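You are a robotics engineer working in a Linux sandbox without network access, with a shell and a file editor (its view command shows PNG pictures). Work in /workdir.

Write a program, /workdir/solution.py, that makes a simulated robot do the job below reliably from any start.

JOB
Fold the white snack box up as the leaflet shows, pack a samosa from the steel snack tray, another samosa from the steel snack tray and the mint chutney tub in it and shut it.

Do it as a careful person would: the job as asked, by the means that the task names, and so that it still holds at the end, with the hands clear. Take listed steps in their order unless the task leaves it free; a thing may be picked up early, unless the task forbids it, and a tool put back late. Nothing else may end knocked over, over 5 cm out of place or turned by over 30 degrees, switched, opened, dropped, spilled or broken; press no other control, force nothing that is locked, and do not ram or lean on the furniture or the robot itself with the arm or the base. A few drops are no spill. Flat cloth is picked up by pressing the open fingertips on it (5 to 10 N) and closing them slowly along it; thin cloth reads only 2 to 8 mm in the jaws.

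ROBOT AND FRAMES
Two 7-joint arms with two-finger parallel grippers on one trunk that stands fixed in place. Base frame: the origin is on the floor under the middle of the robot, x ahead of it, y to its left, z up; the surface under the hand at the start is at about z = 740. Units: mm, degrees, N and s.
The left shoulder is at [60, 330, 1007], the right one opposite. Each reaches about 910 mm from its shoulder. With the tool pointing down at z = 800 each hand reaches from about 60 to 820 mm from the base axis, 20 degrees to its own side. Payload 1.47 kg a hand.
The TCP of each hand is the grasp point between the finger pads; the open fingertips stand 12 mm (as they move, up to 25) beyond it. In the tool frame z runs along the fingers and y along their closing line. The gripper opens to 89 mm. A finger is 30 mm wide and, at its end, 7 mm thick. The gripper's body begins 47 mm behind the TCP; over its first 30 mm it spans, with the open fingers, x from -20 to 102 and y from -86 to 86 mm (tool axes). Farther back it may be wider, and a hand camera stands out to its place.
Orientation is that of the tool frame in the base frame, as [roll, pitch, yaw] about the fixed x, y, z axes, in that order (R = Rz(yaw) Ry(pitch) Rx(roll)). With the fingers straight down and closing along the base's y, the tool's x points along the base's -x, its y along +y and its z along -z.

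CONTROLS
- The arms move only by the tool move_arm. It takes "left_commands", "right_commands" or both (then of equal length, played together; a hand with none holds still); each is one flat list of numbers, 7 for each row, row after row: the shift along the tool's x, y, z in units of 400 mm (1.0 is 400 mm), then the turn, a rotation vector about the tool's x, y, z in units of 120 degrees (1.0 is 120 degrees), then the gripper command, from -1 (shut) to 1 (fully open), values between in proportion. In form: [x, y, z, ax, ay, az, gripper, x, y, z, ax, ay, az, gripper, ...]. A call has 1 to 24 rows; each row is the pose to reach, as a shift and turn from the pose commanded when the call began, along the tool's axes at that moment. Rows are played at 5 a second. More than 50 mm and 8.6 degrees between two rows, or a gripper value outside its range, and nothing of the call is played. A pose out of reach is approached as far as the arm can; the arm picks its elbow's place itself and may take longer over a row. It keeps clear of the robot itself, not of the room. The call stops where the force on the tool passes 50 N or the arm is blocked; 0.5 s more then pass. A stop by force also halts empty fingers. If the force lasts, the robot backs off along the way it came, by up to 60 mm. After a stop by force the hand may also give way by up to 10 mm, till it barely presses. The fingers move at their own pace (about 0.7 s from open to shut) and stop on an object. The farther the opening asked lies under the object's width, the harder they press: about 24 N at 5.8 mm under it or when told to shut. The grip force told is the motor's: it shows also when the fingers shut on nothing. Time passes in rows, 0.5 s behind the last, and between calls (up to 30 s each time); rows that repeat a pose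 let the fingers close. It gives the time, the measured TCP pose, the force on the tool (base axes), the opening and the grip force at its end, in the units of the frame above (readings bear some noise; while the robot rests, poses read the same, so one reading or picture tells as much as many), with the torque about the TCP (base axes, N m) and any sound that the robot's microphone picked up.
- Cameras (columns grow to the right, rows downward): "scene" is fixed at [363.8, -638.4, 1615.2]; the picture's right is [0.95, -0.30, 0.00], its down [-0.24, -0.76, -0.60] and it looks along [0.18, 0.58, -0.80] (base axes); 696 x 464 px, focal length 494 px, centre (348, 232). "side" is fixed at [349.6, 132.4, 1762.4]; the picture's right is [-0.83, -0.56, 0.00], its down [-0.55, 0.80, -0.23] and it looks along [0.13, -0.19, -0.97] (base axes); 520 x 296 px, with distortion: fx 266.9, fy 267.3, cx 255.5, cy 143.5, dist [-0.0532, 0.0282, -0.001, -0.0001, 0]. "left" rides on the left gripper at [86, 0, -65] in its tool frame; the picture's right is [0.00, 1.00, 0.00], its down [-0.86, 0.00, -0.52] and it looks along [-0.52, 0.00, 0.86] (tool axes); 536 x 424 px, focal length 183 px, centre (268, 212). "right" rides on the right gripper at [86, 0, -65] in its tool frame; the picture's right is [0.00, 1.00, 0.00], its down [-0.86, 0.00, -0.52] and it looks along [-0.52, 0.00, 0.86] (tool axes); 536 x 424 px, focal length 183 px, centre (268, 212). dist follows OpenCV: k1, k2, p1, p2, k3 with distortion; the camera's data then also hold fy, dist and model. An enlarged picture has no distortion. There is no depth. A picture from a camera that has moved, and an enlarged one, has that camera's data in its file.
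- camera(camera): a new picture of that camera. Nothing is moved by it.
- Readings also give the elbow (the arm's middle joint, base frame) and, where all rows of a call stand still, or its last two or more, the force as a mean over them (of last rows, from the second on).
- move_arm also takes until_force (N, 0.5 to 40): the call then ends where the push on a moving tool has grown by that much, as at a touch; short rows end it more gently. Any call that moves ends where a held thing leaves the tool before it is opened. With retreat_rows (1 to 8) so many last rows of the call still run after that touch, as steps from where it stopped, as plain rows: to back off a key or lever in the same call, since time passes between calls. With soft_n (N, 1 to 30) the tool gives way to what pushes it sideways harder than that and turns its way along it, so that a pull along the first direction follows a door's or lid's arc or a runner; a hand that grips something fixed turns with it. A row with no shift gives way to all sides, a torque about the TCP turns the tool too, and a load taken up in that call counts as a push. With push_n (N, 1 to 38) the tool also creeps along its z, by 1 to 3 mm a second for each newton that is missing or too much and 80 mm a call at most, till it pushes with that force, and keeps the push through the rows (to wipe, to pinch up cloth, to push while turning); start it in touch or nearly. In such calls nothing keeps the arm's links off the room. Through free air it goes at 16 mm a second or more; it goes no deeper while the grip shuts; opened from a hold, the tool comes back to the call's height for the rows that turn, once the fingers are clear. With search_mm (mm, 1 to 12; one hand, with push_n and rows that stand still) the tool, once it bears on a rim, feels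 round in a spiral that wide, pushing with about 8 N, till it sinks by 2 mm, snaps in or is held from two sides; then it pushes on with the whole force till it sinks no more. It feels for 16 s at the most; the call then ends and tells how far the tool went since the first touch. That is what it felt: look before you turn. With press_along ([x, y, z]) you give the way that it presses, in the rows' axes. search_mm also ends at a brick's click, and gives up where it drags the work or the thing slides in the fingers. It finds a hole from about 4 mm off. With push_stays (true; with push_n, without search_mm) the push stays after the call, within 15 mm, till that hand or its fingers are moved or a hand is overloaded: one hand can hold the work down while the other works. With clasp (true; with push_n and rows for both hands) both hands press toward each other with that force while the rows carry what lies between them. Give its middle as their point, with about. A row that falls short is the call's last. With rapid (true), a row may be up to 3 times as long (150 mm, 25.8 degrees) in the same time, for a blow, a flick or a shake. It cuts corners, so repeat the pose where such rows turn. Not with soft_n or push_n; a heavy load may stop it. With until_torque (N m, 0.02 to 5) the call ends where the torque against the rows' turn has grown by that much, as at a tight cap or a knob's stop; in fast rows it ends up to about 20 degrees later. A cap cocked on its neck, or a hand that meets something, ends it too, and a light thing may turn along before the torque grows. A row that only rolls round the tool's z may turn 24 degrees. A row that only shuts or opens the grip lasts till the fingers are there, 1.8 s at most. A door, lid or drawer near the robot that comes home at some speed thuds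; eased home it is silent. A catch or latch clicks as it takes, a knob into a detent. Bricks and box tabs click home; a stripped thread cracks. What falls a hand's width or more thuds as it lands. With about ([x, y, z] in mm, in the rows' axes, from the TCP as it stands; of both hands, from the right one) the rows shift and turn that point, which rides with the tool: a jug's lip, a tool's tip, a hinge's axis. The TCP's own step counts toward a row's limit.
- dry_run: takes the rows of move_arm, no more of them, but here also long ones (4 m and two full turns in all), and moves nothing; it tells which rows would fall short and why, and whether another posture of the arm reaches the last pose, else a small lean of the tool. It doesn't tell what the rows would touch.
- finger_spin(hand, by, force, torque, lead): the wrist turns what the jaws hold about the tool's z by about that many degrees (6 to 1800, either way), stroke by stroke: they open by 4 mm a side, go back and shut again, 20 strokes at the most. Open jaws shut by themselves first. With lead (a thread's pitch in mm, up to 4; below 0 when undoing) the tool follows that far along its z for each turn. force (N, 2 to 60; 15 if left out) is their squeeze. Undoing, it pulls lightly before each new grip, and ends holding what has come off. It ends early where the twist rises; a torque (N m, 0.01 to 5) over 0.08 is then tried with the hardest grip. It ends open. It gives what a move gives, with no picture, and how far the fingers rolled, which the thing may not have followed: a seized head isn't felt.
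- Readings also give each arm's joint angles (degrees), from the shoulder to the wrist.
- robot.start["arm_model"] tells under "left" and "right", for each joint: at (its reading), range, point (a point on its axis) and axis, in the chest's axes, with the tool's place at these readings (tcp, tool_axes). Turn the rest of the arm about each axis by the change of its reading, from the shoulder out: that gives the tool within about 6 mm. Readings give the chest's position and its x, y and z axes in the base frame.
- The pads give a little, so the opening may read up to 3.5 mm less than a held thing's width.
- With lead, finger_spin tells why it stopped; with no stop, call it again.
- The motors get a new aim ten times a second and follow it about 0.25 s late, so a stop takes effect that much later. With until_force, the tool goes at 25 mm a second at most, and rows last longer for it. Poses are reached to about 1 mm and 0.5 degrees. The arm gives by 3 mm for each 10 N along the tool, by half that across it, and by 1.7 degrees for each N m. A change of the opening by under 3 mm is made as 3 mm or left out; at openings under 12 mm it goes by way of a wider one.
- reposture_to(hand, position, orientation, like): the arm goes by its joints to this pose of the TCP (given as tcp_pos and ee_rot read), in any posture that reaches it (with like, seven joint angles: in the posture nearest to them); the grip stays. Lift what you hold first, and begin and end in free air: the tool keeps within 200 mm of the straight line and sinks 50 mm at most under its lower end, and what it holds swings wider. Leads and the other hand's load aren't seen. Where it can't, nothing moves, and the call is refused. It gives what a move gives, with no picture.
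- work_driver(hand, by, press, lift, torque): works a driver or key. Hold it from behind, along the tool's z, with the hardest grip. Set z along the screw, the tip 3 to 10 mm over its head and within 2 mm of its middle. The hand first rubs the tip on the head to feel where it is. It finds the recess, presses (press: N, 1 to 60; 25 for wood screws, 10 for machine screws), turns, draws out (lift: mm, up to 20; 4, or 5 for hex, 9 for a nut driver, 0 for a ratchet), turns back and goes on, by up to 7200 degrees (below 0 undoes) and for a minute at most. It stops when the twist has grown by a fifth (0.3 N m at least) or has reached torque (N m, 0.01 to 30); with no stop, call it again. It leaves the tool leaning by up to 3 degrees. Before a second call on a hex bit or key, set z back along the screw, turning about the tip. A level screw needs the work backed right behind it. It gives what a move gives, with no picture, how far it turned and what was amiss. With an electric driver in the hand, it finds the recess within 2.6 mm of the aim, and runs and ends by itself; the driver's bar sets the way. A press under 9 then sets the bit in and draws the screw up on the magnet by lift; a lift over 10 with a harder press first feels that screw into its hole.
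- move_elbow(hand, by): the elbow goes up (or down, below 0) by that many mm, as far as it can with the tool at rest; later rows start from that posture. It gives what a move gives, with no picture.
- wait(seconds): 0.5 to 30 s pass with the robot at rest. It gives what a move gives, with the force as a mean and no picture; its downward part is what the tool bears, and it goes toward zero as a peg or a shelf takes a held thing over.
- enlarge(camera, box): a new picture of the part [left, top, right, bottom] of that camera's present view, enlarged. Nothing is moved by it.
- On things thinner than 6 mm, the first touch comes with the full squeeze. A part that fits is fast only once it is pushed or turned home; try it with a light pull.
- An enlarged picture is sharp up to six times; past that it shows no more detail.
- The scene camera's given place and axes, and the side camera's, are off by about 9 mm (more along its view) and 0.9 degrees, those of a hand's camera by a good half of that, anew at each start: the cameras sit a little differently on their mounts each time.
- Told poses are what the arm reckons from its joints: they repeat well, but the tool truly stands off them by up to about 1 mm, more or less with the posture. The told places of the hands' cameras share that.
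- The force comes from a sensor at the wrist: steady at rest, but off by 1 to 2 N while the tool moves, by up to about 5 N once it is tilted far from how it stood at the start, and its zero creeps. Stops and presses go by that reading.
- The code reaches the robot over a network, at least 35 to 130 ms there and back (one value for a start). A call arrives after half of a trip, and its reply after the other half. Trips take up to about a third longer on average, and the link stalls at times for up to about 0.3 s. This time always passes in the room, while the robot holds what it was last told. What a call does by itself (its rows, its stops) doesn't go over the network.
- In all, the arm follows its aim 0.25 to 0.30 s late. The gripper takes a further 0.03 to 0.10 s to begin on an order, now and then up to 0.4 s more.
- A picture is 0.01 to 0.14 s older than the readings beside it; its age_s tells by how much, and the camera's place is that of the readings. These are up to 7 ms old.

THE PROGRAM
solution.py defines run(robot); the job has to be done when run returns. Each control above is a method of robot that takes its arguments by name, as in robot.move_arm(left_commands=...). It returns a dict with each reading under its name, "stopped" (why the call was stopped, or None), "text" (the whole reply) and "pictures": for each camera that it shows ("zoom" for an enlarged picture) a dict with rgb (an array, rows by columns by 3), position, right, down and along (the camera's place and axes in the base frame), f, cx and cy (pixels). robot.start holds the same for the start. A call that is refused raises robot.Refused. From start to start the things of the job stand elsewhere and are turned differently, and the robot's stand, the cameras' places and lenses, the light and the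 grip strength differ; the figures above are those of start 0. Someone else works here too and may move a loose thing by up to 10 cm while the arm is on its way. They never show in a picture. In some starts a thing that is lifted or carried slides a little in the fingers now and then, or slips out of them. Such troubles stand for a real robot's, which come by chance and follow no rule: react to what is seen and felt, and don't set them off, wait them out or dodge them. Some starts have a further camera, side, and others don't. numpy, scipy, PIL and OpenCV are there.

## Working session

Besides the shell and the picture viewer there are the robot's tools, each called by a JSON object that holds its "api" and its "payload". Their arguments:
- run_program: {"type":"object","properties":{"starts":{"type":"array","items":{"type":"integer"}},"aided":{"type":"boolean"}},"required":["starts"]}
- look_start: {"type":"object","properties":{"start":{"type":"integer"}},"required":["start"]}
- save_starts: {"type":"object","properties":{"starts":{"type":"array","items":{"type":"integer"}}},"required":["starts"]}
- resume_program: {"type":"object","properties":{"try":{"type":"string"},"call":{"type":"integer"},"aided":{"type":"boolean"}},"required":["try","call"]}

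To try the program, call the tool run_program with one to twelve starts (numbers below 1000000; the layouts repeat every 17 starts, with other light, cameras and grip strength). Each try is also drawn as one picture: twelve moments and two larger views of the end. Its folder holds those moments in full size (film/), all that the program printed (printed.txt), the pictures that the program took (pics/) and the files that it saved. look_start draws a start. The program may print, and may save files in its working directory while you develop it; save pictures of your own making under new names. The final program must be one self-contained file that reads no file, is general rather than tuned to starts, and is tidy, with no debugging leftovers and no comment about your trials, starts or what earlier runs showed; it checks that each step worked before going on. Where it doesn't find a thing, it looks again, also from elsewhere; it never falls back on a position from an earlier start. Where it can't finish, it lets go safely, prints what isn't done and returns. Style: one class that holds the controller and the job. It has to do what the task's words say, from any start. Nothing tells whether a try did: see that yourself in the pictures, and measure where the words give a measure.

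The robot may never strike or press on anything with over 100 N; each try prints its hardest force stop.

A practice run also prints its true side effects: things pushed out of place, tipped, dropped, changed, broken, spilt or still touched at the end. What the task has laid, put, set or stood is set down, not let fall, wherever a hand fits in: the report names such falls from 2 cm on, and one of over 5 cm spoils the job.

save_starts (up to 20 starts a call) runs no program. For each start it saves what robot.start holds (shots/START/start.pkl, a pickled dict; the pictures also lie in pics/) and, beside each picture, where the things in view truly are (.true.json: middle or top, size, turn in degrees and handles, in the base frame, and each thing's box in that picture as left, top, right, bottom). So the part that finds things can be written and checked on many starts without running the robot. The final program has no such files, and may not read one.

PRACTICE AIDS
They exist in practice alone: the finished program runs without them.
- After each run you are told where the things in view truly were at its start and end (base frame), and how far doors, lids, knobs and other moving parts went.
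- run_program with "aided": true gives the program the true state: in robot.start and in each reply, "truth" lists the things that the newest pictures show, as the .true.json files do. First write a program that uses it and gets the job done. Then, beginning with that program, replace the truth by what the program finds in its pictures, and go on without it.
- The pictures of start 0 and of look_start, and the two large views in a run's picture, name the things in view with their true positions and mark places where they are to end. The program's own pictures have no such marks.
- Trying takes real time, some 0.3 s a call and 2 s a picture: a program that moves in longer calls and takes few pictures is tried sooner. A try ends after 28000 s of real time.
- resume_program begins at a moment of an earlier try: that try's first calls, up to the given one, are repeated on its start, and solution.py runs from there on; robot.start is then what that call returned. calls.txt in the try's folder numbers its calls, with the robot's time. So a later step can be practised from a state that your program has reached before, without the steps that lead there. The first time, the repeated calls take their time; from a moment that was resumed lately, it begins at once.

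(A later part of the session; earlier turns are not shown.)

```bash
cd /workdir; cat src/p3.py src/p4.py
```

```text
    # ------------------------------------------------------------------ seeing the box

    def prepare(self, hand, picture):
        """A hand camera's picture with the maps that the searches use."""
        rgb = picture['rgb'].astype(np.float32)
        log = np.log(cv2.GaussianBlur(rgb, (0, 0), 0.6) + 12)
        grey = rgb.mean(axis=2)
        black = (grey < 0.3 * np.percentile(grey, 80)).astype(np.uint8)
        hidden = cv2.dilate(cv2.morphologyEx(black, cv2.MORPH_OPEN, np.ones((6, 6))), np.ones((7, 7)))
        view = SimpleNamespace(
            hand=hand, rgb=rgb, log=log, warmth=log[..., 0] - log[..., 2], f=picture['f'],
            centre=vec(picture['cx'], picture['cy']) - 0.5, position=np.array(picture['position'], float),
            axes=np.array([picture['right'], picture['down'], picture['along']], float).T)
        hidden[:3], hidden[int(view.centre[1] + 0.8 * view.f):], hidden[:, :3], hidden[:, -3:] = 1, 1, 1, 1
        rays = unit(np.dstack([*((np.indices(grey.shape)[::-1].T - view.centre) / view.f).T, np.ones(grey.shape)])) @ view.axes.T
        other, axes = self.measured(other_hand(hand))
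        balls = [(other - back * axes[:, 2], 56) for back in range(85, 250, 40)] + [(self.measured(hand)[0], 38)] * (self.carrying == hand)
        for centre, radius in balls:
            hidden[rays @ (centre - view.position) > np.sqrt(np.sum((centre - view.position) ** 2) - radius ** 2)] = 1
        view.clear = (1 - hidden).astype(np.float32)
        return view

    def photograph(self, hand):
        reply = self.note(self.robot.camera(camera=hand))
        return self.prepare(hand, reply['pictures'][hand])

    def eye(self, view, state=None):
        """The camera's place and axes, corrected for its mounting error."""
        state = self.state if state is None else state
        shift, spin = state[MOUNT[view.hand]].reshape(2, 3)
        position = view.position + view.axes @ shift + vec(*state[OFFSET[view.hand]], 0)
        return position, view.axes @ Rotation.from_rotvec(spin, degrees=True).as_matrix()

    def project(self, view, points, state=None):
        position, axes = self.eye(view, state)
        p = (points - position) @ axes
        return np.where(p[..., 2:] > 20, p[..., :2] / np.maximum(p[..., 2:], 20) * view.f + view.centre, -50)

    def frame(self, state=None):
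        """The box frame's origin and axes. It is left-handed where the lid lies to the left."""
        x, y, yaw = (self.state if state is None else state)[POSE]
        return vec(x, y, COUNTER), np.column_stack([way(yaw) * self.handedness, way(yaw + 90), UP])

    def placed(self, state):
        """Each panel's rotation and shift from the flat blank to the base frame."""
        origin, axes = self.frame(state)
        rotations, shifts = folded(state)
        return axes @ rotations, origin + shifts @ axes.T

    def edges_in(self, view, state):
        """The edge samples that this view should show: as a dark cut face, as an outline or as the ridge of a fold."""
        rotations, shifts = self.placed(state)
        own = rotations[EDGES.panel]
        points = np.einsum('nij,nj->ni', own, EDGES.point) + shifts[EDGES.panel]
        normals, faces = np.einsum('nij,nj->ni', own, EDGES.normal), own[:, :, 2]
        eye = self.eye(view, state)[0]
        rays, ranges = unit(points - eye), np.linalg.norm(points - eye, axis=1)
        width, facing = -2 * np.sum(normals * rays, axis=1) * view.f / ranges, np.sign(np.sum(faces * rays, axis=1))
        across = unit(np.cross(np.cross(normals, faces), rays))
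        across *= np.sign(np.sum(across * normals, axis=1))[:, None]
        fold = state[EDGES.crease] * ~EDGES.cut
        dark, ridge = EDGES.cut & (width > 1.1), (fold > 30) & (facing > 0)
        offset = normals * np.tan(np.radians(fold.clip(0, 100) / 2))[:, None] - faces * (facing * ~dark)[:, None]
        points = points + offset
        ranges = np.linalg.norm(points - eye, axis=1)

        def first_card(targets):
            lines = np.einsum('pji,nj->pni', rotations, unit(targets - eye))
            starts = np.einsum('pji,pj->pi', rotations, eye - shifts)[:, None]
            reach = (1 - starts[..., 2]) / (lines[..., 2] + 1e-9)
            hit = (panel_at(starts + reach[..., None] * lines) == np.arange(len(NAMES))[:, None]) & (reach > 0)
            return np.where(hit, reach, np.inf).min(axis=0)

        aside = across * (1.5 + 2 * ranges / view.f)[:, None]
        ahead, beyond, within = first_card(points), first_card(points + aside), first_card(points - aside)
        uv = self.project(view, points, state)
        shown = (dark | ridge | EDGES.cut & (beyond > ranges + 12)) & (np.minimum(ahead, beyond) > ranges - 0.8 - 4 * ridge)
        shown &= (pixels(view.clear, uv) > 0.99) & (within > ranges - 15)
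        return SimpleNamespace(
            panel=EDGES.panel[shown], flat=(EDGES.point + np.einsum('nji,nj->ni', own, offset))[shown], point=points[shown],
            across=across[shown], uv=uv[shown], normal=unit(self.project(view, points + across, state)[shown] - uv[shown]),
            dark=dark[shown], width=width[shown], scale=np.maximum(view.f / ranges[shown], 1),
            outline=(np.isinf(beyond) & np.isfinite(within))[shown])

    @staticmethod
    def response(view, edges, offsets):
        """How much the picture looks like each edge, at these offsets (pixels) along its normal."""
        along = edges.normal[:, None, ::-1] * (1, -1)

        def profile(shift):
            uv = edges.uv[:, None] + edges.normal[:, None] * (offsets * edges.scale[:, None] + shift[:, None])[..., None]
            return np.mean([pixels(view.log, uv + along * k) for k in (-1.5, 0, 1.5)], axis=0)

        span = np.where(edges.dark, edges.width / 2 + 1.2, 0.9)
        before, middle, after = profile(-span), profile(0 * span), profile(span)
        valley = np.minimum(before, after)[..., 2] - middle[..., 2] + 0.2 * (before + after - 2 * middle)[..., 2]
        step = after - before
        step = np.hypot(step.mean(axis=2), step[..., 0] - step[..., 2])
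        return np.where(edges.dark[:, None], valley / 0.2, step / 0.08)

    def search(self, view, span, spin, step):
        """Put the box where its outline best parts white card from the warmer counter; gives that share."""
        edges = self.edges_in(view, self.state)
        keep = np.flatnonzero(edges.outline)
        if len(keep) < 12:
            return 0
        keep = keep[::len(keep) // 150 + 1]
        origin = self.frame()[0]
        probes = np.array([edges.point[keep] + edges.across[keep] * step * k for k in (0.8, -0.8)]) - origin
        warmth = cv2.GaussianBlur(view.warmth, (0, 0), 0.5 + step / 6)
        grid = np.arange(-span, span + 1e-6, step)
        shifts = np.array([(x, y, 0) for x in grid for y in grid])
        best = (-1, None)
        for angle in np.arange(-spin, spin + 1e-6, step * 0.4):
            uv = self.project(view, origin + (probes @ turn(UP, angle).T)[:, None] + shifts[None, :, None])
            outside, inside = pixels(warmth, uv)
            scores = np.mean(np.tanh((outside - inside) / 0.06) * pixels(view.clear, uv).min(axis=0), axis=1)
            best = max(best, (scores.max(), (*shifts[scores.argmax(), :2], angle)))
        self.state[POSE] += best[1]
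        return best[0]

    def search_crease(self, view, name):
        """Set a crease to the angle at which the edges that swing with it show best; gives how well they show."""
        _, hinge, away, _ = PANELS[name]
        family = [name]
        for other in NAMES:
            family += [other] * (PANELS[other][0] in family)
        angles = np.append(np.arange(-48 * name.endswith(' ear'), 61 if name.endswith(' wall') else 121, 3), self.angle(name))
        state, scores = self.state.copy(), []
        for angle in angles:
            state[CREASE[name]] = angle
            edges = self.edges_in(view, state)
            swinging = np.isin(edges.panel, [NAMES.index(other) for other in family]) & ((edges.flat - vec(*hinge, 0)) @ way(away) > 8)
            strength = np.tanh(self.response(view, edges, vec(-1, 0, 1)).max(axis=1).clip(0) ** 2)
            scores.append(np.sum(strength[swinging] - 0.3) - 0.1 * min(abs(angle - self.angle(name)), 20))
        self.state[CREASE[name]] = angles[int(np.argmax(scores))]
        self.scores=getattr(self,'scores',{}); self.scores[name]=max(scores)
        return max(scores)

    def fit(self, views, slack, radii=(5, 2.5, 1.5)):
        """Fit the state to the edges in the views; slack says how far each entry may be off. Gives the share of edges found."""
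        free, prior = np.flatnonzero(slack), self.state.copy()
        for radius in radii:
            offsets, matches, expected = np.arange(-radius, radius + 0.1, 0.25), [], 0
            for view in views:
                edges = self.edges_in(view, self.state)
                response = self.response(view, edges, offsets)
                peak = np.argmax(response * np.exp(-0.3 * (offsets / radius) ** 2), axis=1)
                found = (response[np.arange(len(peak)), peak] > 0.6) & (peak > 0) & (peak < len(offsets) - 1)
                seen, gauge = edges.uv + edges.normal * (offsets[peak] * edges.scale)[:, None], edges.normal / edges.scale[:, None]
                matches.append((view, edges.panel[found], edges.flat[found], gauge[found], seen[found]))
                expected += len(peak)

            def misses(values):
                state = prior.copy()
                state[free] = values
                rotations, shifts = self.placed(state)
                out = []
                for view, panel, flat, gauge, seen in matches:
                    points = np.einsum('nij,nj->ni', rotations[panel], flat) + shifts[panel]
                    out.append(np.sum((self.project(view, points, state) - seen) * gauge, axis=1) / (0.3 * radius + 0.3))
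                return np.concatenate(out + [(values - prior[free]) / slack[free]])

            result = least_squares(misses, self.state[free], loss='cauchy', x_scale=slack[free], max_nfev=12)
            self.state[free] = result.x
        return np.sum(abs(result.fun[:-len(free)]) < 1.3) / max(expected, 40)

    def locate(self, view, creases=()):
        """Take the box's pose from a picture, and the angles of the creases that may have changed."""
        slack = np.zeros(STATE_SIZE)
        slack[POSE] = 6, 6, 2
        slack[[i for i in CREASE.values() if abs(self.state[i]) > 3]] = 1.5
        slack[[CREASE[name] for name in creases]] = 5
        before, fits = self.state.copy(), []
        for searches in ([None], [(20, 11.2, 4)] * 2, [(120, 48, 8), (20, 11.2, 4)]):
            self.state = before.copy()
            for search in searches:
                if search:
                    self.search(view, *search)
                self.fit([view], slack)
                for name in creases:
                    self.search_crease(view, name)
            fits.append((self.fit([view], slack), self.state))
            if fits[-1][0] > 0.8:
                break
        share, state = max(fits, key=lambda fit: fit[0])
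        self.share = share
        self.state = state if share > 0.62 else before
        return share > 0.62

    def still_there(self, hand):
        """Whether a picture from where the hand is shows the box about where it was last seen."""
        known = self.state.copy()
        in_place = self.locate(self.photograph(hand)) and np.linalg.norm((self.state - known)[POSE] * (1, 1, 2)) < 15
        self.state = known
        return in_place

    def angle(self, name):
        return self.state[CREASE[name]]

    def within_reach(self, hand, position):
        out = (position - self.shoulder[hand]) * (1, 1, 0)
        return position - out + unit(out) * np.clip(np.linalg.norm(out), 230, 690)

    def hover(self, hand, spot, camera=None, height=125):
        """Bring the open hand to this spot, its camera as near to that heading (box frame) as the wrist allows."""
        spot = self.within_reach(hand, spot)
        out = heading(spot - self.shoulder[hand])
        twist = 0 if camera is None else np.clip(wrap(heading(self.direction(camera)) - out), -150, 150)
        self.settle(hand, self.route(hand, (spot, self.tool_axes(out + twist), 89), height))

    def inspect(self, hand, y, *creases):
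        """Look at the box from above this place on its middle line, and from higher up if that fails."""
        for x, z in ((0, 150), (40, 230)):
            self.hover(hand, self.place(x, y, z + 40 * (self.angle('back wall') > 10)), -90 if hand == self.hands['front'] else 90)
            view = self.photograph(hand)
            if self.locate(view, creases):
                break
        else:
            raise Trouble('the box was lost from sight')
        if self.holding and np.linalg.norm(self.in_box(self.measured(self.holding.hand)[0]) - self.holding.at) > 18:
            raise Trouble('the box has moved under the hand that holds it')
        return view

    # ------------------------------------------------------------------ seeing the counter and the snacks

    def overview(self, aside):
        """Pictures from high over the counter, each camera looking straight down."""
        for hand, y in zip(HANDS, (200, -250)):
            self.rise(hand, 200, 89)
            self.move(hand, [(vec(400, self.aim[hand][0][1], 1070), None, None)])
            self.reposture(hand, vec(400, y + aside, 1060), self.tool_axes(0, -31))
        return [self.photograph(hand) for hand in HANDS]

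    def spot_blank(self, view):
        """Search a whole picture for the flat blank."""
        self.state[POSE] = *(view.position[:2] + (-25, 50)), 180
        found = self.search(view, 220, 180, 11) > 0.42
        self.search(view, 12, 4.8, 4)
        return found

    def survey(self):
        """Find the blank, learn from it how the hand cameras sit, map the counter and find the snacks."""
        for aside in (0, 0, -120, 120):
            self.state[:] = 0
            views = self.overview(aside)
            if not any(self.spot_blank(view) for view in reversed(views)):
                continue
            spots = sorted((self.place(0, y, 190) for y in (-120, 180)), key=lambda spot: -spot[1])
            spots = {hand: self.within_reach(hand, spot) for hand, spot in zip(HANDS, spots)}
            for twists in ((0, 0), (45, 90, 90), (0, -90, -90)):
                self.play({hand: [(spot, self.tool_axes(heading(spot - self.shoulder[hand]) + twist), 89) for twist in twists]
                           for hand, spot in spots.items()})
                views += [self.photograph(hand) for hand in HANDS]
            slack = np.zeros(STATE_SIZE)
            slack[POSE] = 20, 20, 5
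            for hand in HANDS:
                slack[MOUNT[hand]], slack[OFFSET[hand]] = (5, 5, 8, 0.6, 0.6, 0.6), 1.5
            if self.fit(views, slack, (12, 8, 5, 2.5, 1.5)) < 0.75:
                continue
            self.state[OFFSET['left'] + OFFSET['right']] = 0
            self.map_counter(views)
            snacks = max((self.snacks_in(view) for view in views), key=len)
            if snacks:
                self.supply = np.mean([snack.middle for snack in snacks], axis=0)
                self.map_tray()
                self.handedness = 1 if self.supply[1] > self.place(0, 70, 0)[1] else -1
                self.hands['front'], self.hands['lid'] = HANDS[::self.handedness]
                return
        raise Trouble('the flat box and the snacks were not found')

    def from_above(self, view, points):
        """The picture's log colours at these points, and which of the points it shows from steeply above."""
        uv = self.project(view, points)
        steep = unit(self.eye(view)[0] - points)[..., 2] > 0.45
        return pixels(view.log, uv), (pixels(view.clear, uv) > 0.99) & steep

    def hues(self, view, colour):
        """Warmth and greenness of log colours, with the white card as zero."""
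        colour = colour - self.tint[view.hand][0]
        return colour @ (1, 0, -1), colour @ (-0.5, 1, -0.5)

    def like_counter(self, view, colour):
        (warmth, green), (usual_warmth, usual_green) = (self.hues(view, c) for c in (colour, self.tint[view.hand][1]))
        return (warmth > 0.55 * usual_warmth) & (warmth < 2.6 * usual_warmth) & (abs(green - usual_green) < 0.07)

    def map_counter(self, views):
        """Map how far each spot of the counter is from its edge, and from the things that stand on it."""
        card = panel_at(self.in_box(MAP)) >= 0
        inside = signed_distance(card) * MAP_CELL
        seen = [self.from_above(view, MAP) for view in views]
        for hand in HANDS:
            self.tint[hand] = [
                np.median(np.concatenate([colour[shown & zone] for view, (colour, shown) in zip(views, seen) if view.hand == hand]), axis=0)
                for zone in (inside > 12, (inside < -10) & (inside > -60))]
        votes = sum(shown & self.like_counter(view, colour) & (colour[..., 1] > self.tint[view.hand][1][1] - 0.9)
                    for view, (colour, shown) in zip(views, seen))
        looks = sum(shown for _, shown in seen)
        bare = ndimage.binary_opening(votes > 0.4 * looks, iterations=2)
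        labels = ndimage.label(bare | (inside > -9))[0]
        bare &= labels == np.median(labels[card])

        def hulls(*masks):
            filled = np.zeros(card.shape, np.uint8)
            for mask in masks:
                cv2.fillConvexPoly(filled, cv2.convexHull(np.argwhere(mask)[:, ::-1].astype(np.int32)), 1)
            return filled > 0

        self.to_edge = signed_distance(hulls(bare)) * MAP_CELL
        labels, count = ndimage.label(ndimage.binary_opening((self.to_edge > 10) & (looks > 0) & ~bare & (inside < -4.5), iterations=2))
        self.to_things = signed_distance(~hulls(*(labels == i + 1 for i in range(count)))) * MAP_CELL

    def map_tray(self):
        """Take the thing that the snacks lie on for the tray: a rectangle, whose corner may stand on the blank."""
        labels = ndimage.label(self.to_things < 0)[0]
        label = labels.flat[np.argmin(np.linalg.norm(MAP - self.supply, axis=2) + 1e4 * (labels == 0))]
        middle, sides, angle = cv2.minAreaRect(MAP[labels == label][:, :2].astype(np.float32))
        middle = vec(*middle, COUNTER)
        self.tray = middle, angle + 90 * np.argmin(sides), min(sides)
        beyond = abs((MAP - middle) @ np.column_stack([way(angle), way(angle + 90)])) - np.divide(sides, 2) + 15
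        self.to_tray = np.linalg.norm(beyond.clip(0), axis=2) + beyond.max(axis=2).clip(None, 0) - 15
        self.to_things = np.minimum(self.to_things, self.to_tray)

    @staticmethod
    def samosas(grid, cell, golden):
        """The triangles in a mask of the golden cells of a grid; two that touch are parted at their neck."""
        labels, count = ndimage.label(ndimage.distance_transform_edt(golden) * cell > 10)
        away, nearest = ndimage.distance_transform_edt(labels == 0, return_indices=True)
        labels = labels[tuple(nearest)] * (golden & (away * cell < 20))
        found = []
        for points in (grid[labels == i + 1] for i in range(count)):
            middle = points.mean(axis=0)
            reaches = ((points - middle) @ ROUND.T).max(axis=0)
            apex = np.degrees(np.angle(reaches @ (ROUND @ (1, 1j, 0)) ** 3)) / 3
            if 1200 < len(points) * cell ** 2 < 3200 and reaches.max() < 48:
                found.append(SimpleNamespace(kind='samosa', middle=middle, points=points, closings=apex + vec(0, 120, 240)))
        return found

    @staticmethod
    def tubs(grid, cell, green):
        """The round labels in a grid's greenness, which glare may wash out."""
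        found = []
        for level in (0.14, 0.1, 0.07, 0.05):
            mask = (green > level).astype(np.uint8)
            for operation, width in ((cv2.MORPH_CLOSE, 4), (cv2.MORPH_OPEN, 3)):
                mask = cv2.morphologyEx(mask, operation, cv2.getStructuringElement(cv2.MORPH_ELLIPSE, (2 * int(width / cell / 2) + 1,) * 2))
            for hull in map(cv2.convexHull, cv2.findContours(mask, cv2.RETR_EXTERNAL, cv2.CHAIN_APPROX_SIMPLE)[0]):
                moments = cv2.moments(hull)
                if 17 < np.sqrt(moments['m00'] / np.pi) * cell < 23:
                    centre = vec(moments['m10'], moments['m01']) / moments['m00']
                    middle = grid[0, 0] + vec(*centre[::-1], 0) * cell
                    is_round = moments['m00'] > 0.8 * np.pi * np.sum((hull - centre) ** 2, axis=2).max()
                    if is_round and all(np.linalg.norm(tub.middle - middle) > 25 for tub in found):
                        found.append(SimpleNamespace(kind='chutney tub', middle=middle, points=middle + 25.5 * ROUND, closings=range(0, 360, 15)))
        return found

    def snacks_in(self, view):
        """The samosas and tubs in a picture, with their outlines on the counter and the distance to the tray's rim."""
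        eye = self.eye(view)[0]
        cell = (eye[2] - COUNTER) / 230
        steps = np.arange(-280, 281) * cell
        grid = np.dstack(np.meshgrid(eye[0] + steps, eye[1] + steps, COUNTER, indexing='ij'))

        def hues_at(height):
            uv = self.project(view, grid + UP * height)
            framed = np.all((uv > 0) & (uv < view.log.shape[1::-1]), axis=2)
            return [hue * framed for hue in self.hues(view, pixels(view.log, uv))]

        warmth, green = hues_at(27)
        snacks = self.samosas(grid, cell, np.minimum(hues_at(7)[0], hues_at(21)[0]) > 0.45)
        snacks += self.tubs(grid, cell, green * (warmth < 0.35))
        snacks = [snack for snack in snacks if self.mapped(self.to_edge, snack.middle) > 0]
        colour, shown = self.from_above(view, grid + UP * 12)
        to_rim = abs(signed_distance(ndimage.binary_opening(self.like_counter(view, colour) & shown, iterations=3)) * cell + 5) - 5
        for snack in snacks:
            snack.to_rim = lambda points: pixels(to_rim.astype(np.float32), (points[:, 1::-1] - grid[0, 0, 1::-1]) / cell)
        return snacks

    @staticmethod
    def mapped(field, points):
        return pixels(field.astype(np.float32), (points[..., 1::-1] - MAP[0, 0, 1::-1]) / MAP_CELL)
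```

```bash
cd /workdir; cat src/p5.py
```

```text
    # ------------------------------------------------------------------ making room

    def laid(self, poses, points):
        """Where points of the box frame lie on the counter, for many poses (x, y, yaw) of the box."""
        x, y, c, s = points[:, 0] * self.handedness, points[:, 1], cos(poses[:, 2:]), sin(poses[:, 2:])
        return np.dstack([poses[:, :1] + c * x - s * y, poses[:, 1:2] + s * x + c * y])

    def room(self, field, poses, circles):
        """By how many mm these circles of the box frame stay within a map's free part, for many poses of the box."""
        return np.min(self.mapped(field, self.laid(poses, circles)) - circles[:, 2], axis=1, initial=np.inf)

    def reach(self, hand, poses, wrists):
        """By how many mm each pose of the box lets a hand's wrist go to these places (x, y, the camera's heading)."""
        spots, camera = self.laid(poses, wrists), poses[:, 2:] + 90 + (wrists[:, 2] - 90) * self.handedness
        out = spots - self.shoulder[hand][:2]
        distance, twist = np.linalg.norm(out, axis=2), wrap(camera - heading(out.T).T)
        to_other = np.linalg.norm(spots - self.shoulder[other_hand(hand)][:2], axis=2)
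        return np.min([700 - distance, distance - 205, to_other - 235, 3 * (165 - abs(twist))], axis=(0, 2), initial=np.inf)

    def margin(self, poses, stage):
        """By how many mm each pose of the box leaves a stage the room and the reach that it needs."""
        needs = NEEDS[stage]
        margins = [self.room(self.to_things, poses, needs.card), self.room(self.to_things, poses, needs.clear),
                   self.room(self.to_edge, poses, needs.card) + 35, self.room(self.to_edge, poses, needs.firm)]
        return np.min(margins + [self.reach(hand, poses, getattr(needs, role)) for role, hand in self.hands.items()], axis=0)

    def better_pose(self, stage):
        """A pose of the box that suits this stage and more of the next ones than its present pose does, or None."""
        here, ahead = self.state[POSE], list(NEEDS)[list(NEEDS).index(stage):]
        steps = np.arange(-168, 169, 8)
        moves = np.stack(np.meshgrid(steps, steps, np.arange(-48, 49, 4)), axis=-1).reshape(-1, 3)
        moves = moves[np.argsort(abs(moves).sum(axis=1))]
        if stage != next(iter(NEEDS)) and self.margin(here[None], stage)[0] >= 0:
            return None
        touching = min(self.room(self.to_things, here[None], NEEDS[stage].card)[0] - 3, 0)
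        for part in (0.15, 0.3, 0.5, 0.75):
            moves = moves[self.room(self.to_things, here + moves * part, NEEDS[stage].card) >= touching]
        lasting = np.minimum.accumulate([self.margin(here + moves, name) for name in ahead])
        worth = 50 * (lasting >= 0) + 50 * (lasting >= 6) + np.clip(lasting, -40, 14)
        best = np.argmax(worth.sum(axis=0) + 9 * worth[0] - np.hypot(moves[:, 0], moves[:, 1]) / 8 - abs(moves[:, 2]) / 2)
        gained = np.sum(lasting[:, best] >= 0) > np.sum(lasting[:, 0] >= 0) or lasting[0, 0] < min(lasting[0, best] - 4, 0)
        return here + moves[best] if gained else None

    def poses_along(self, start, goal, pose_of):
        """The hand poses that pose_of() gives while the box is thought to go from one pose to another."""
        known, poses = self.state[POSE].copy(), []
        for part in np.linspace(0, 1, 5):
            self.state[POSE] = start + (goal - start) * part
            poses.append(pose_of())
        self.state[POSE] = known
        return poses

    def side_grip(self, hand, poses):
        """How one open hand best bears on a flat side wall: so narrow a panel turns with the fingers."""
        def ease(grip):
            x, camera = grip
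            return min(self.reach(hand, poses, vec([x, 0, camera])).min(),
                       self.room(self.to_edge, poses, vec([x, -45, 15], [x, 45, 15])).min(),
                       self.room(self.to_things, poses, vec([x + 86 * cos(camera), 0, 0])).min())

        x, camera = max(((x, camera) for x in (-124, 124) for camera in (0, 180)), key=ease)
        return {hand: ((x, 0, 2), camera, 89)}

    def drag(self, goal, alone=False):
        """Draw the open blank along under the fingertips of both hands, or of the lid's hand alone; it lags behind them."""
        here = self.state[POSE].copy()
        shift = (goal - here) * min(1, 130 / np.linalg.norm((goal - here) * (1, 1, 3)))
        ends = np.array([here - 0.15 * shift, here + 1.2 * shift])
        grips = self.side_grip(self.hands['lid'], ends) if alone else {
            self.hands['front']: ((0, -130, 2), 180, 0), self.hands['lid']: ((0, 200, 2), 180, 0)}
        paths = {hand: self.poses_along(*ends, lambda: self.between(*grip)) for hand, grip in grips.items()}
        for hand, path in paths.items():
            self.travel(hand, (path[0][0] + 3 * UP, *path[0][1:]))
        force = 14 if alone else 9
        self.play({hand: [(None, None, None)] * 6 for hand in paths}, push_n=force)
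        self.play({hand: [(vec(*p[:2], self.aim[hand][0][2]), r, w) for p, r, w in path] for hand, path in paths.items()}, 10, push_n=force)
        self.state[POSE] += shift
        for hand in paths:
            self.rise(hand, 125)

    def drag_from_tray(self, depth):
        """Draw the blank straight out from under the tray, while the other hand holds the tray down by its farther long rim."""
        hand, (middle, across, width) = self.hands['front'], self.tray
        rim = max((middle + way(across) * side * (width / 2 - 6) for side in (-1, 1)), key=lambda p: np.linalg.norm(p - self.place(0, 0, 0)))
        camera = min((across, across + 180), key=lambda angle: abs(wrap(angle - heading(rim - self.shoulder[hand]))))
        self.travel(hand, (rim + 60 * UP, self.tool_axes(camera), 60))
        if not self.move(hand, [(rim + 22 * UP, None, None)], 4, until_force=4):
            raise Trouble("the tray's rim was not felt")
        self.press(hand, 14, push_stays=True)
        self.drag(self.state[POSE] + unit(middle - rim) * (depth + 12), alone=True)
        self.rise(hand, 125)

    def turn_round(self):
        """Turn a blank whose lid points at the tray, by the way that keeps it clear of things and well on the counter."""
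        hand, wanted, card = self.hands['lid'], 90 + 90 * self.handedness, NEEDS['sides'].card[::2]
        if abs(wrap(self.state[POSE][2] - wanted)) < 60:
            return
        axes = np.arange(200, 760, 20), -self.handedness * np.arange(-160, 760, 20), np.arange(0, 360, 7.5)
        grid = np.stack(np.meshgrid(*axes, indexing='ij'), axis=-1)
        poses = grid.reshape(-1, 3)
        room = np.min([self.room(self.to_things, poses, card), self.room(self.to_edge, poses, card) + 75,
                       220 - abs(np.linalg.norm(poses[:, :2] - self.shoulder[hand][:2], axis=1) - 470)], axis=0)
        toll = (1 + np.maximum(35 - room, 0) ** 2 / 50).reshape(grid.shape[:3])
        to_go, turned = np.full(toll.shape, np.inf), abs(wrap(grid[..., 2] - wanted)) < 20
        to_go[turned] = -np.min([self.margin(grid[turned], stage) for stage in NEEDS], axis=0).clip(None, 10)
        for _ in range(120):
            to_go = np.minimum(to_go, ndimage.minimum_filter(to_go, 3, mode=('nearest', 'nearest', 'wrap')) + toll)
        self.hover(self.hands['front'], self.supply + 200 * UP)
        for _ in range(14):
            self.inspect(hand, 70)
            shifts = grid - self.state[POSE]
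            shifts[..., 2] = wrap(shifts[..., 2])
            distance = np.linalg.norm(shifts * (1, 1, 3), axis=-1)
            start = node = np.unravel_index(np.argmin(distance), distance.shape)
            for _ in range(4):
                around = [tuple((node + np.array(step) - 1) % toll.shape) for step in np.ndindex(3, 3, 3)]
                node = min(around, key=lambda near: to_go[near] + 0.01 * np.sum(np.subtract(near, node) != 0))
            if turned[start] and distance[node] < 60:
                return
            self.drag(self.state[POSE] + shifts[node], alone=True)
        raise Trouble('the blank would not turn round')

    def pull(self, goal):
        """Slide the box along by its locked front wall."""
        hand = self.hands['front']
        self.travel(hand, self.between((0, -77.3, 36), 180, 36))
        self.move(hand, [(None, None, 0)] * 2)
        self.move(hand, self.poses_along(self.state[POSE].copy(), goal, lambda: self.between((0, -77.3, 33), 180, 0))[1:], 12)
        self.state[POSE] = goal
        self.move(hand, [(None, None, 36)] * 2)
        self.rise(hand, 125)

    def release(self):
        if self.holding:
            hand, self.holding = self.holding.hand, None
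            self.rise(hand, 125)

    def park(self, hand):
        y, camera = (-200, -90) if hand == self.hands['front'] else (340, 90)
        self.hover(hand, self.place(0, y, 190), camera, 150)

    def get_ready(self, stage):
        """Bring the box to where a stage can be done, and pin it down with the hand that the stage leaves free."""
        hold = NEEDS[stage].hold
        if self.holding and self.holding.hold == hold and self.margin(self.state[None, POSE], stage)[0] >= 0:
            return
        self.release()
        self.turn_round()
        role, y, force, lean = hold or ('front', -70, 0, 0)
        hand = self.hands[role]
        for _ in range(6):
            self.park(other_hand(hand))
            self.inspect(hand, y + (-30 if role == 'front' else 30))
            under_tray = -self.room(self.to_tray, self.state[None, POSE], NEEDS[stage].card)[0]
            if stage == 'sides' and under_tray > 4:
                self.drag_from_tray(under_tray)
            elif (goal := self.better_pose(stage)) is None:
                break
            elif self.angle('front wall') > 80:
                self.pull(goal)
            else:
                self.drag(goal)
        else:
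            raise Trouble('the box would not slide to where there is room')
        if self.margin(self.state[None, POSE], stage)[0] < -12:
            raise Trouble('there is no room for this on the counter')
        if hold:
            side = -90 if role == 'front' else 90
            self.travel(hand, self.blade((0, y, 62), side, side, lean, 46))
            if self.move(hand, [self.blade((0, y, 5), side, side, lean, 46)], 5, until_force=4):
                raise Trouble('something is in the way of the hand that holds the box')
            self.tare(hand)
            self.holding = SimpleNamespace(hand=hand, hold=hold, at=self.in_box(self.aim[hand][0]))
            self.press(hand, force, rows=8, push_stays=True, soft_n=1.5)
            if self.felt(hand)[2] < force / 2:
                raise Trouble('the box is not held down')
```

```bash
cd /workdir; cat src/p6.py
```

```text
    # ------------------------------------------------------------------ folding

    def beside(self, crease, away, camera):
        """Poses of a blade that works on a panel: by its distance beyond the crease, its height, lean and shift along y."""
        def at(beyond, z, lean=0, shift=0, push=away + 180):
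            return self.blade(vec(crease[0], crease[1] + shift, z) + beyond * way(away), push, camera, lean)
        return at

    def pry(self, hand, at, away, length, top):
        """Press against a flat panel's cut edge and swing it up by friction. Gives how far out of place the edge was met."""
        inward = -self.direction(away)
        self.travel(hand, at(length + 5, 4, 12))
        for _ in range(6):
            self.tare(hand)
            self.move(hand, [at(length + 5, -4, 12)], 1, until_force=2.5)
            self.press(hand, 5, inward, rows=7)
            offset = self.measured(hand)[0] - at(length, 0, 12)[0]
            error, ground = -offset @ inward, offset[2]
            arc = [at(error + (length - 2) * cos(a), ground + (length - a / 22.5) * sin(a), 12) for a in range(0, top + 1, 5)]
            caught = abs(error) < 6
            for part, step in ((arc[:4], 1.2), (arc[4:], 2)):
                if caught:
                    self.move(hand, part, step)
                    caught = -self.felt(hand) @ inward > 1
            height = self.measured(hand)[0][2] - at(0, 0, 12)[0][2]
            if caught:
                self.move(hand, [at(length * cos(top) + 10, height, 12), at(length + 5, height - 5, 12)], 8)
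                self.settle(hand, [at(length + 5, 10, 12)])
                return error - 0.8
            self.move(hand, [at(length + 9, height + 3, 12)], 8)
            self.settle(hand, [at(length + 7, 6, 12)])
            self.move(hand, [at(length + 5, 4, 12)])
        raise Trouble('a panel could not be pried off the counter')

    def fold(self, name):
        """Fold a side, a wing or the flap so that it rests at its angle."""
        crease, shift, length, top, (low, high) = FOLDS[name]
        hand, away, target = self.hands['lid'], PANELS[name][2], (low + high) / 2
        at = self.beside(crease, away, 90 if name == 'flap' else 180)
        view_at = 100 if 'side' in name else 262
        changing = [name] + [other for other in NAMES if PANELS[other][0] == name]
        self.inspect(hand, view_at, *changing)
        bent = False
        for _ in range(6):
            rest = self.angle(name)
            if low <= rest <= high:
                return
            if rest > high:
                self.travel(hand, at(-28, length - 8, 0, shift, away))
                self.move(hand, [at((length - 4) * cos(target) - 1, length - 8, 0, shift, away)], 4)
                self.wait(1)
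                self.move(hand, [at(-20, length - 8, 0, shift, away)], 8)
                low = FOLDS[name][4][0] - 2
            else:
                if rest < 60:
                    error = self.pry(hand, at, away, length, 30) if rest < 12 else self.travel(hand, at(length + 5, 10, 12)) or 0
                    self.move(hand, [at(length + 2, 2, 12, shift / 3)], 8)
                    self.move(hand, [at(error + 0.5 + length * cos(a), length * sin(a) - 12, np.interp(a, (25, 60), (12, 4)), shift / 3)
                                     for a in range(15, 61, 5)], 3)
                else:
                    self.travel(hand, at(length * cos(rest) + 14, 0.64 * length, 4, shift))
                    top = min(top + (target - rest) * 1.3 * bent, 174)
                reach = 0.67 * length
                path = [at(beyond * length, z * length, 0, shift) for beyond, z in ((0.25, 0.64), (0, 0.6), (-0.43, 0.52), (-0.6, 0.4))]
                deepest = at(-reach, 1 - (1 + reach * sin(top)) / cos(top), 0, shift)
                self.move(hand, path + [deepest], 7)
                self.wait(3)
                for _ in range(4):
                    held_off = self.measured(hand)[0][2] - deepest[0][2]
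                    if held_off > 1:
                        self.move(hand, [(self.aim[hand][0] - UP * min(held_off / 2, 2.5), None, None)], 1)
                    self.wait(1.5)
                    if held_off <= 1:
                        break
                self.move(hand, path[:1:-1] + [at(-6, 0.62 * length, 0, shift), at(29, length + 10, 4, shift)], 15)
                bent = True
            self.state[[CREASE[other] for other in changing]] = [target] + [-28] * (len(changing) - 1)
            self.inspect(hand, view_at, *changing)
        raise Trouble(f'the {name} would not stay at its angle')

    def turn_ear(self, side, end):
        """Turn an ear in, and squeeze it toward its side wall so that it stays there."""
        name, sx, sy = f'{side} {end} ear', 1 if side == 'near' else -1, 1 if end == 'back' else -1
        hand, gap = self.hands['lid' if end == 'back' else 'front'], 22.5

        def at(x, y, z, opening):
            return self.pad((sx * x, sy * y, z), 90 + 90 * sx, 90 * sy, opening)

        self.inspect(hand, 100 * sy, name)
        for attempt in range(4):
            rest = self.angle(name)
            if 86 <= rest <= 104:
                return
            if rest < 20:
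                self.travel(hand, at(72, 124, 10, 60 + max(0, -rest - 25)), 100)
                self.move(hand, [at(38, 124, 10, 60), at(24, 120, 10, 60), at(12, 112, 10, 60)], 10)
                self.move(hand, [at(30, 135, 14, 60), at(35, 160, 20, 50), at(105, 158, 32, 30), at(100, 132, 32, 30)], 25)
            else:
                self.travel(hand, at(103, 145, 32, 30), 100)
                gap = max(gap - (90 - rest) * 1.4 * (attempt > 0 and rest > 70), 12)
            path = [at(106 - 36 * sin(a), 92 + 36 * cos(a), 32, 24 + a / 5) for a in range(30, 91, 15)]
            self.move(hand, path + [at(68, 80, 32, 32), at(69, 62, 32, 28), at(97 - gap, 50, 32, gap)], 10)
            self.wait(4)
            self.move(hand, [at(68, 60, 32, 29), at(68, 80, 32, 29), at(68, 96, 40, 29), at(68, 100, 70, 29)], 15)
            self.state[CREASE[name]] = 90
            self.inspect(hand, 100 * sy, name)
        raise Trouble(f'the {name} would not stay turned in')

    @staticmethod
    def on_inner_wall(wall, hook, distance):
        """The y and z of a point on the inner wall's outer face, with the front wall raised and the rest hooked over."""
        def out(angle):
            return vec(-cos(angle), sin(angle))

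        top = np.interp(hook, (0, 30, 90, 165), (0, 13, 14, 90))
        return vec(-79.6, 1) + 56.2 * out(wall) + 4.7 * out(wall + top) + distance * out(wall + hook) + out(wall + hook - 90)

    def raise_front(self, hand):
        """Pry up the inner wall, and push on it till the front wall has risen with it."""
        at = self.beside((0, -137.5), -90, -90)
        error = self.pry(hand, at, -90, 56, 60)

        def blade(y, z):
            return at(error - 137.5 - y, z)

        self.move(hand, [blade(-198, 8)], 8)
        self.move(hand, [blade(*(self.on_inner_wall(0, hook, 53) - (0.5, 14))) for hook in range(25, 76, 10)], 3)
        angles = np.concatenate([np.linspace(a, b, 5)[1:] for a, b in (((0, 75), (5, 90)), ((5, 90), (40, 92)), ((40, 92), (78, 92)))])
        self.move(hand, [blade(*self.on_inner_wall(wall, hook, 39)) for wall, hook in angles], 5)
        self.wait(3)
        self.move(hand, [blade(-75, 80), blade(-110, 85), blade(-150, 75)], 10)
        self.state[[CREASE['front wall'], CREASE['wall top'], CREASE['inner wall']]] = 42, 2, 46

    def roll_front(self, hand):
        """Roll the inner wall over the ears with one finger while the other backs the front wall, and pinch both together."""
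        def pose(wall, hook):
            total = wall + hook
            y, z = self.on_inner_wall(wall, hook, 32) - vec(6, 1.5) * np.interp(total, (185, 200), (1, 0))
            lean = np.interp(total, (210, 260), (-20, 0))
            behind = -79.6 - 56.2 * cos(wall) - np.interp(total, (160, 195), (18, 1.5))
            return self.pad((0, y, z), 90, 180, 40 if total < 120 else max(0, (y - behind) / cos(lean)), lean)

        self.travel(hand, self.pad((0, -160, 74), 90, 180, 40, -20), 100)
        self.move(hand, [pose(44, 51)], 6)
        keys = [(44, 51), (60, 75), (75, 92), (85, 100), (90, 110), (90, 125), (90, 140), (90, 155), (90, 170)]
        self.tare(hand)
        for a, b in zip(keys, keys[1:]):
            self.move(hand, [pose(*angles) for angles in np.linspace(a, b, 5)[1:]], 4)
            if np.linalg.norm(self.felt(hand)) > 25:
                raise Trouble('the inner wall has caught on something')
        self.move(hand, [self.between((0, -77, 24), 180, 0)] * 3, 3)

    def lock_front(self, hand):
        """Push the wall's top down with the crook of the fingers, pinching it, till both tabs click into the floor."""
        def at(z, opening, nod=-42):
            return self.between((0, -77.3, z), 180, opening, nod)

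        self.move(hand, [at(24, 12, 0)] * 3 + [at(30, 12)])
        self.move(hand, [at(23, 12)], 3)
        for force, opening in ((8, 12), (12, 12), (12, 0), (20, 0), (28, 0), (28, 10), (33, 0), (28, 10), (36, 0), (30, 10), (38, 0)):
            self.press(hand, force, opening=opening, push_stays=True)
            if self.clicks >= 2:
                break
        self.move(hand, [(self.aim[hand][0] + 10 * UP, None, 30)] * 3)
        self.rise(hand, 110)

    def fold_front(self):
        hand, panels = self.hands['front'], ('front wall', 'wall top', 'inner wall')
        self.inspect(hand, -100)
        for _ in range(4):
            if self.angle('front wall') > 80:
                return
            if self.angle('front wall') < 20:
                self.raise_front(hand)
                self.inspect(hand, -130, 'front wall', 'inner wall')
                continue
            self.clicks = 0
            self.state[[CREASE[name] for name in panels]] = 51, 25, 78
            self.roll_front(hand)
            self.lock_front(hand)
            if self.clicks >= 2:
                self.state[[CREASE[name] for name in panels]] = 90, 89, 91
                return
            self.inspect(hand, -130, 'front wall')
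        raise Trouble('the front wall would not lock')

    def swung(self, pose, pivot, start, toward, angle):
        """A pose turned about a point of the box frame, in the sense from one of its directions toward another."""
        axes, centre = self.frame()[1], self.place(*pivot)
        rotation = turn(np.cross(axes @ start, axes @ toward), angle)
        return centre + rotation @ (pose[0] - centre), rotation @ pose[1], pose[2]

    def behind_lid(self, angle):
        """The blade's pose for pushing the lid from behind; from 90 degrees on the back wall stands and the lid swings alone."""
        def out(angle):
            return vec(0, cos(angle), sin(angle))

        if angle < 60:
            point = vec(0, 79.6, 1) + 208 * out(angle) - 24 * out(60)
        else:
            point = vec(0, 79.6, 1) + 56 * out(min(angle, 90)) + np.interp(angle, (90, 180), (127, 121)) * out(angle) + out(angle - 90)
        return self.blade(np.maximum(point, (0, -np.inf, 18)), -90, 90, np.interp(angle, (168, 180), (-30, -10)))

    def raise_back(self):
        """Lift the lid by a wing, so that the back wall's crease gives first, then push both upright."""
        hand = self.hands['lid']

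        def at(angle, up=22, opening=0):
            pose = self.between((-92.5, 225, 1 + up), 90, opening, 35)
            pose = self.swung(pose, (-92.5, 0, 1), UP, way(0), self.angle('far wing') - 90)
            return self.swung(pose, (0, 79.6, 1), way(90), UP, angle)

        self.inspect(hand, 262)
        if self.angle('back wall') < 10:
            self.travel(hand, at(0, 66, 36), 110)
            self.move(hand, [at(0, 22, 36)], 15)
            self.move(hand, [at(0)])
            if self.reading[f'{hand}_grip_width'] < 0.8:
                raise Trouble('the wing is not between the fingers')
            self.move(hand, [at(angle) for angle in range(5, 66, 5)], 10)
            self.wait(2)
            self.move(hand, [at(angle) for angle in (55, 45, 35, 28, 22)], 12)
            self.move(hand, [at(22, 22, 36)])
            self.move(hand, [at(22, 75, 36)], 20)
            self.state[CREASE['back wall']] = 22
        self.travel(hand, self.blade((0, 305, 18), -90, 90, -30), 190)
        self.move(hand, [self.behind_lid(angle) for angle in range(10, 91, 5)], 12)
        self.wait(3)
        self.move(hand, [self.behind_lid(angle) for angle in range(85, 9, -5)] + [self.blade((0, 305, 18), -90, 90, -30)], 20)
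        self.state[CREASE['back wall']] = 32
        self.release()
        self.park(hand)
        self.inspect(self.hands['front'], 20, 'back wall')
        if self.angle('back wall') < 15:
            raise Trouble('the back wall has not risen')

    def swing_lid(self):
        """Swing the lid over. The other hand's fingers first keep the box from sliding, then turn the flap in behind the front wall."""
        hand, guide = self.hands['lid'], self.hands['front']

        def in_front(y, z):
            return self.blade((0, y, z), 90, -90, -18, 40)

        self.travel(guide, in_front(-100, 75))
        if not self.still_there(guide) or self.move(guide, [in_front(-100, 40)], 5, until_force=4):
            raise Trouble('the box has moved')
        self.move(guide, [in_front(-81, 40)], 8)
        self.travel(hand, self.blade((0, 305, 18), -90, 90, -30), 190)
        self.tare(hand)
        self.move(hand, [self.behind_lid(angle) for angle in range(10, 146, 5)], 16)
        self.move(guide, [in_front(-115, 42), in_front(-115, 84)], 20)
        self.state[LID] = 48, 42
        for angle, y, z in ((150, -115, 84), (158, -115, 84), (158, -65, 84), (162, -67.5, 74), (166, -69.5, 66)):
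            self.play({hand: [self.behind_lid(angle)], guide: [in_front(y, z)]}, 5)
            if np.linalg.norm(self.felt(hand)) > 10:
                self.move(hand, [self.behind_lid(a) for a in range(angle, 9, -5)], 16)
                raise Trouble('the lid has caught on something')
        self.move(guide, [in_front(-85, 72), in_front(-170, 90)], 15)

    def shut(self):
        """Bring the lid down, press it home and see that it stays there."""
        hand, guide = self.hands['lid'], self.hands['front']
        self.swing_lid()
        for forces in ((5, 10, 18), (5, 12, 24)):
            self.move(hand, [self.behind_lid(angle) for angle in (172, 176, 180)], 8)
            for force in forces:
                self.press(hand, force, self.aim[hand][1][:, 2], push_stays=True)
            self.wait(5)
            self.move(hand, [self.behind_lid(angle) for angle in range(175, 135, -5)], 10)
            self.park(hand)
            self.wait(8)
            self.hover(guide, self.place(0, -130, 190), -90)
            view = self.photograph(guide)
            self.state[LID] = 89, 91
            if not self.locate(view) or self.search_crease(view, 'lid') < 45 or self.state[LID].sum() < 160:
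                break
            if self.state[LID].sum() > 175:
                return
            self.park(guide)
            self.travel(hand, self.behind_lid(150), 150)
        self.state[LID] = 48, 42
        raise Trouble('the lid has sprung open')
```

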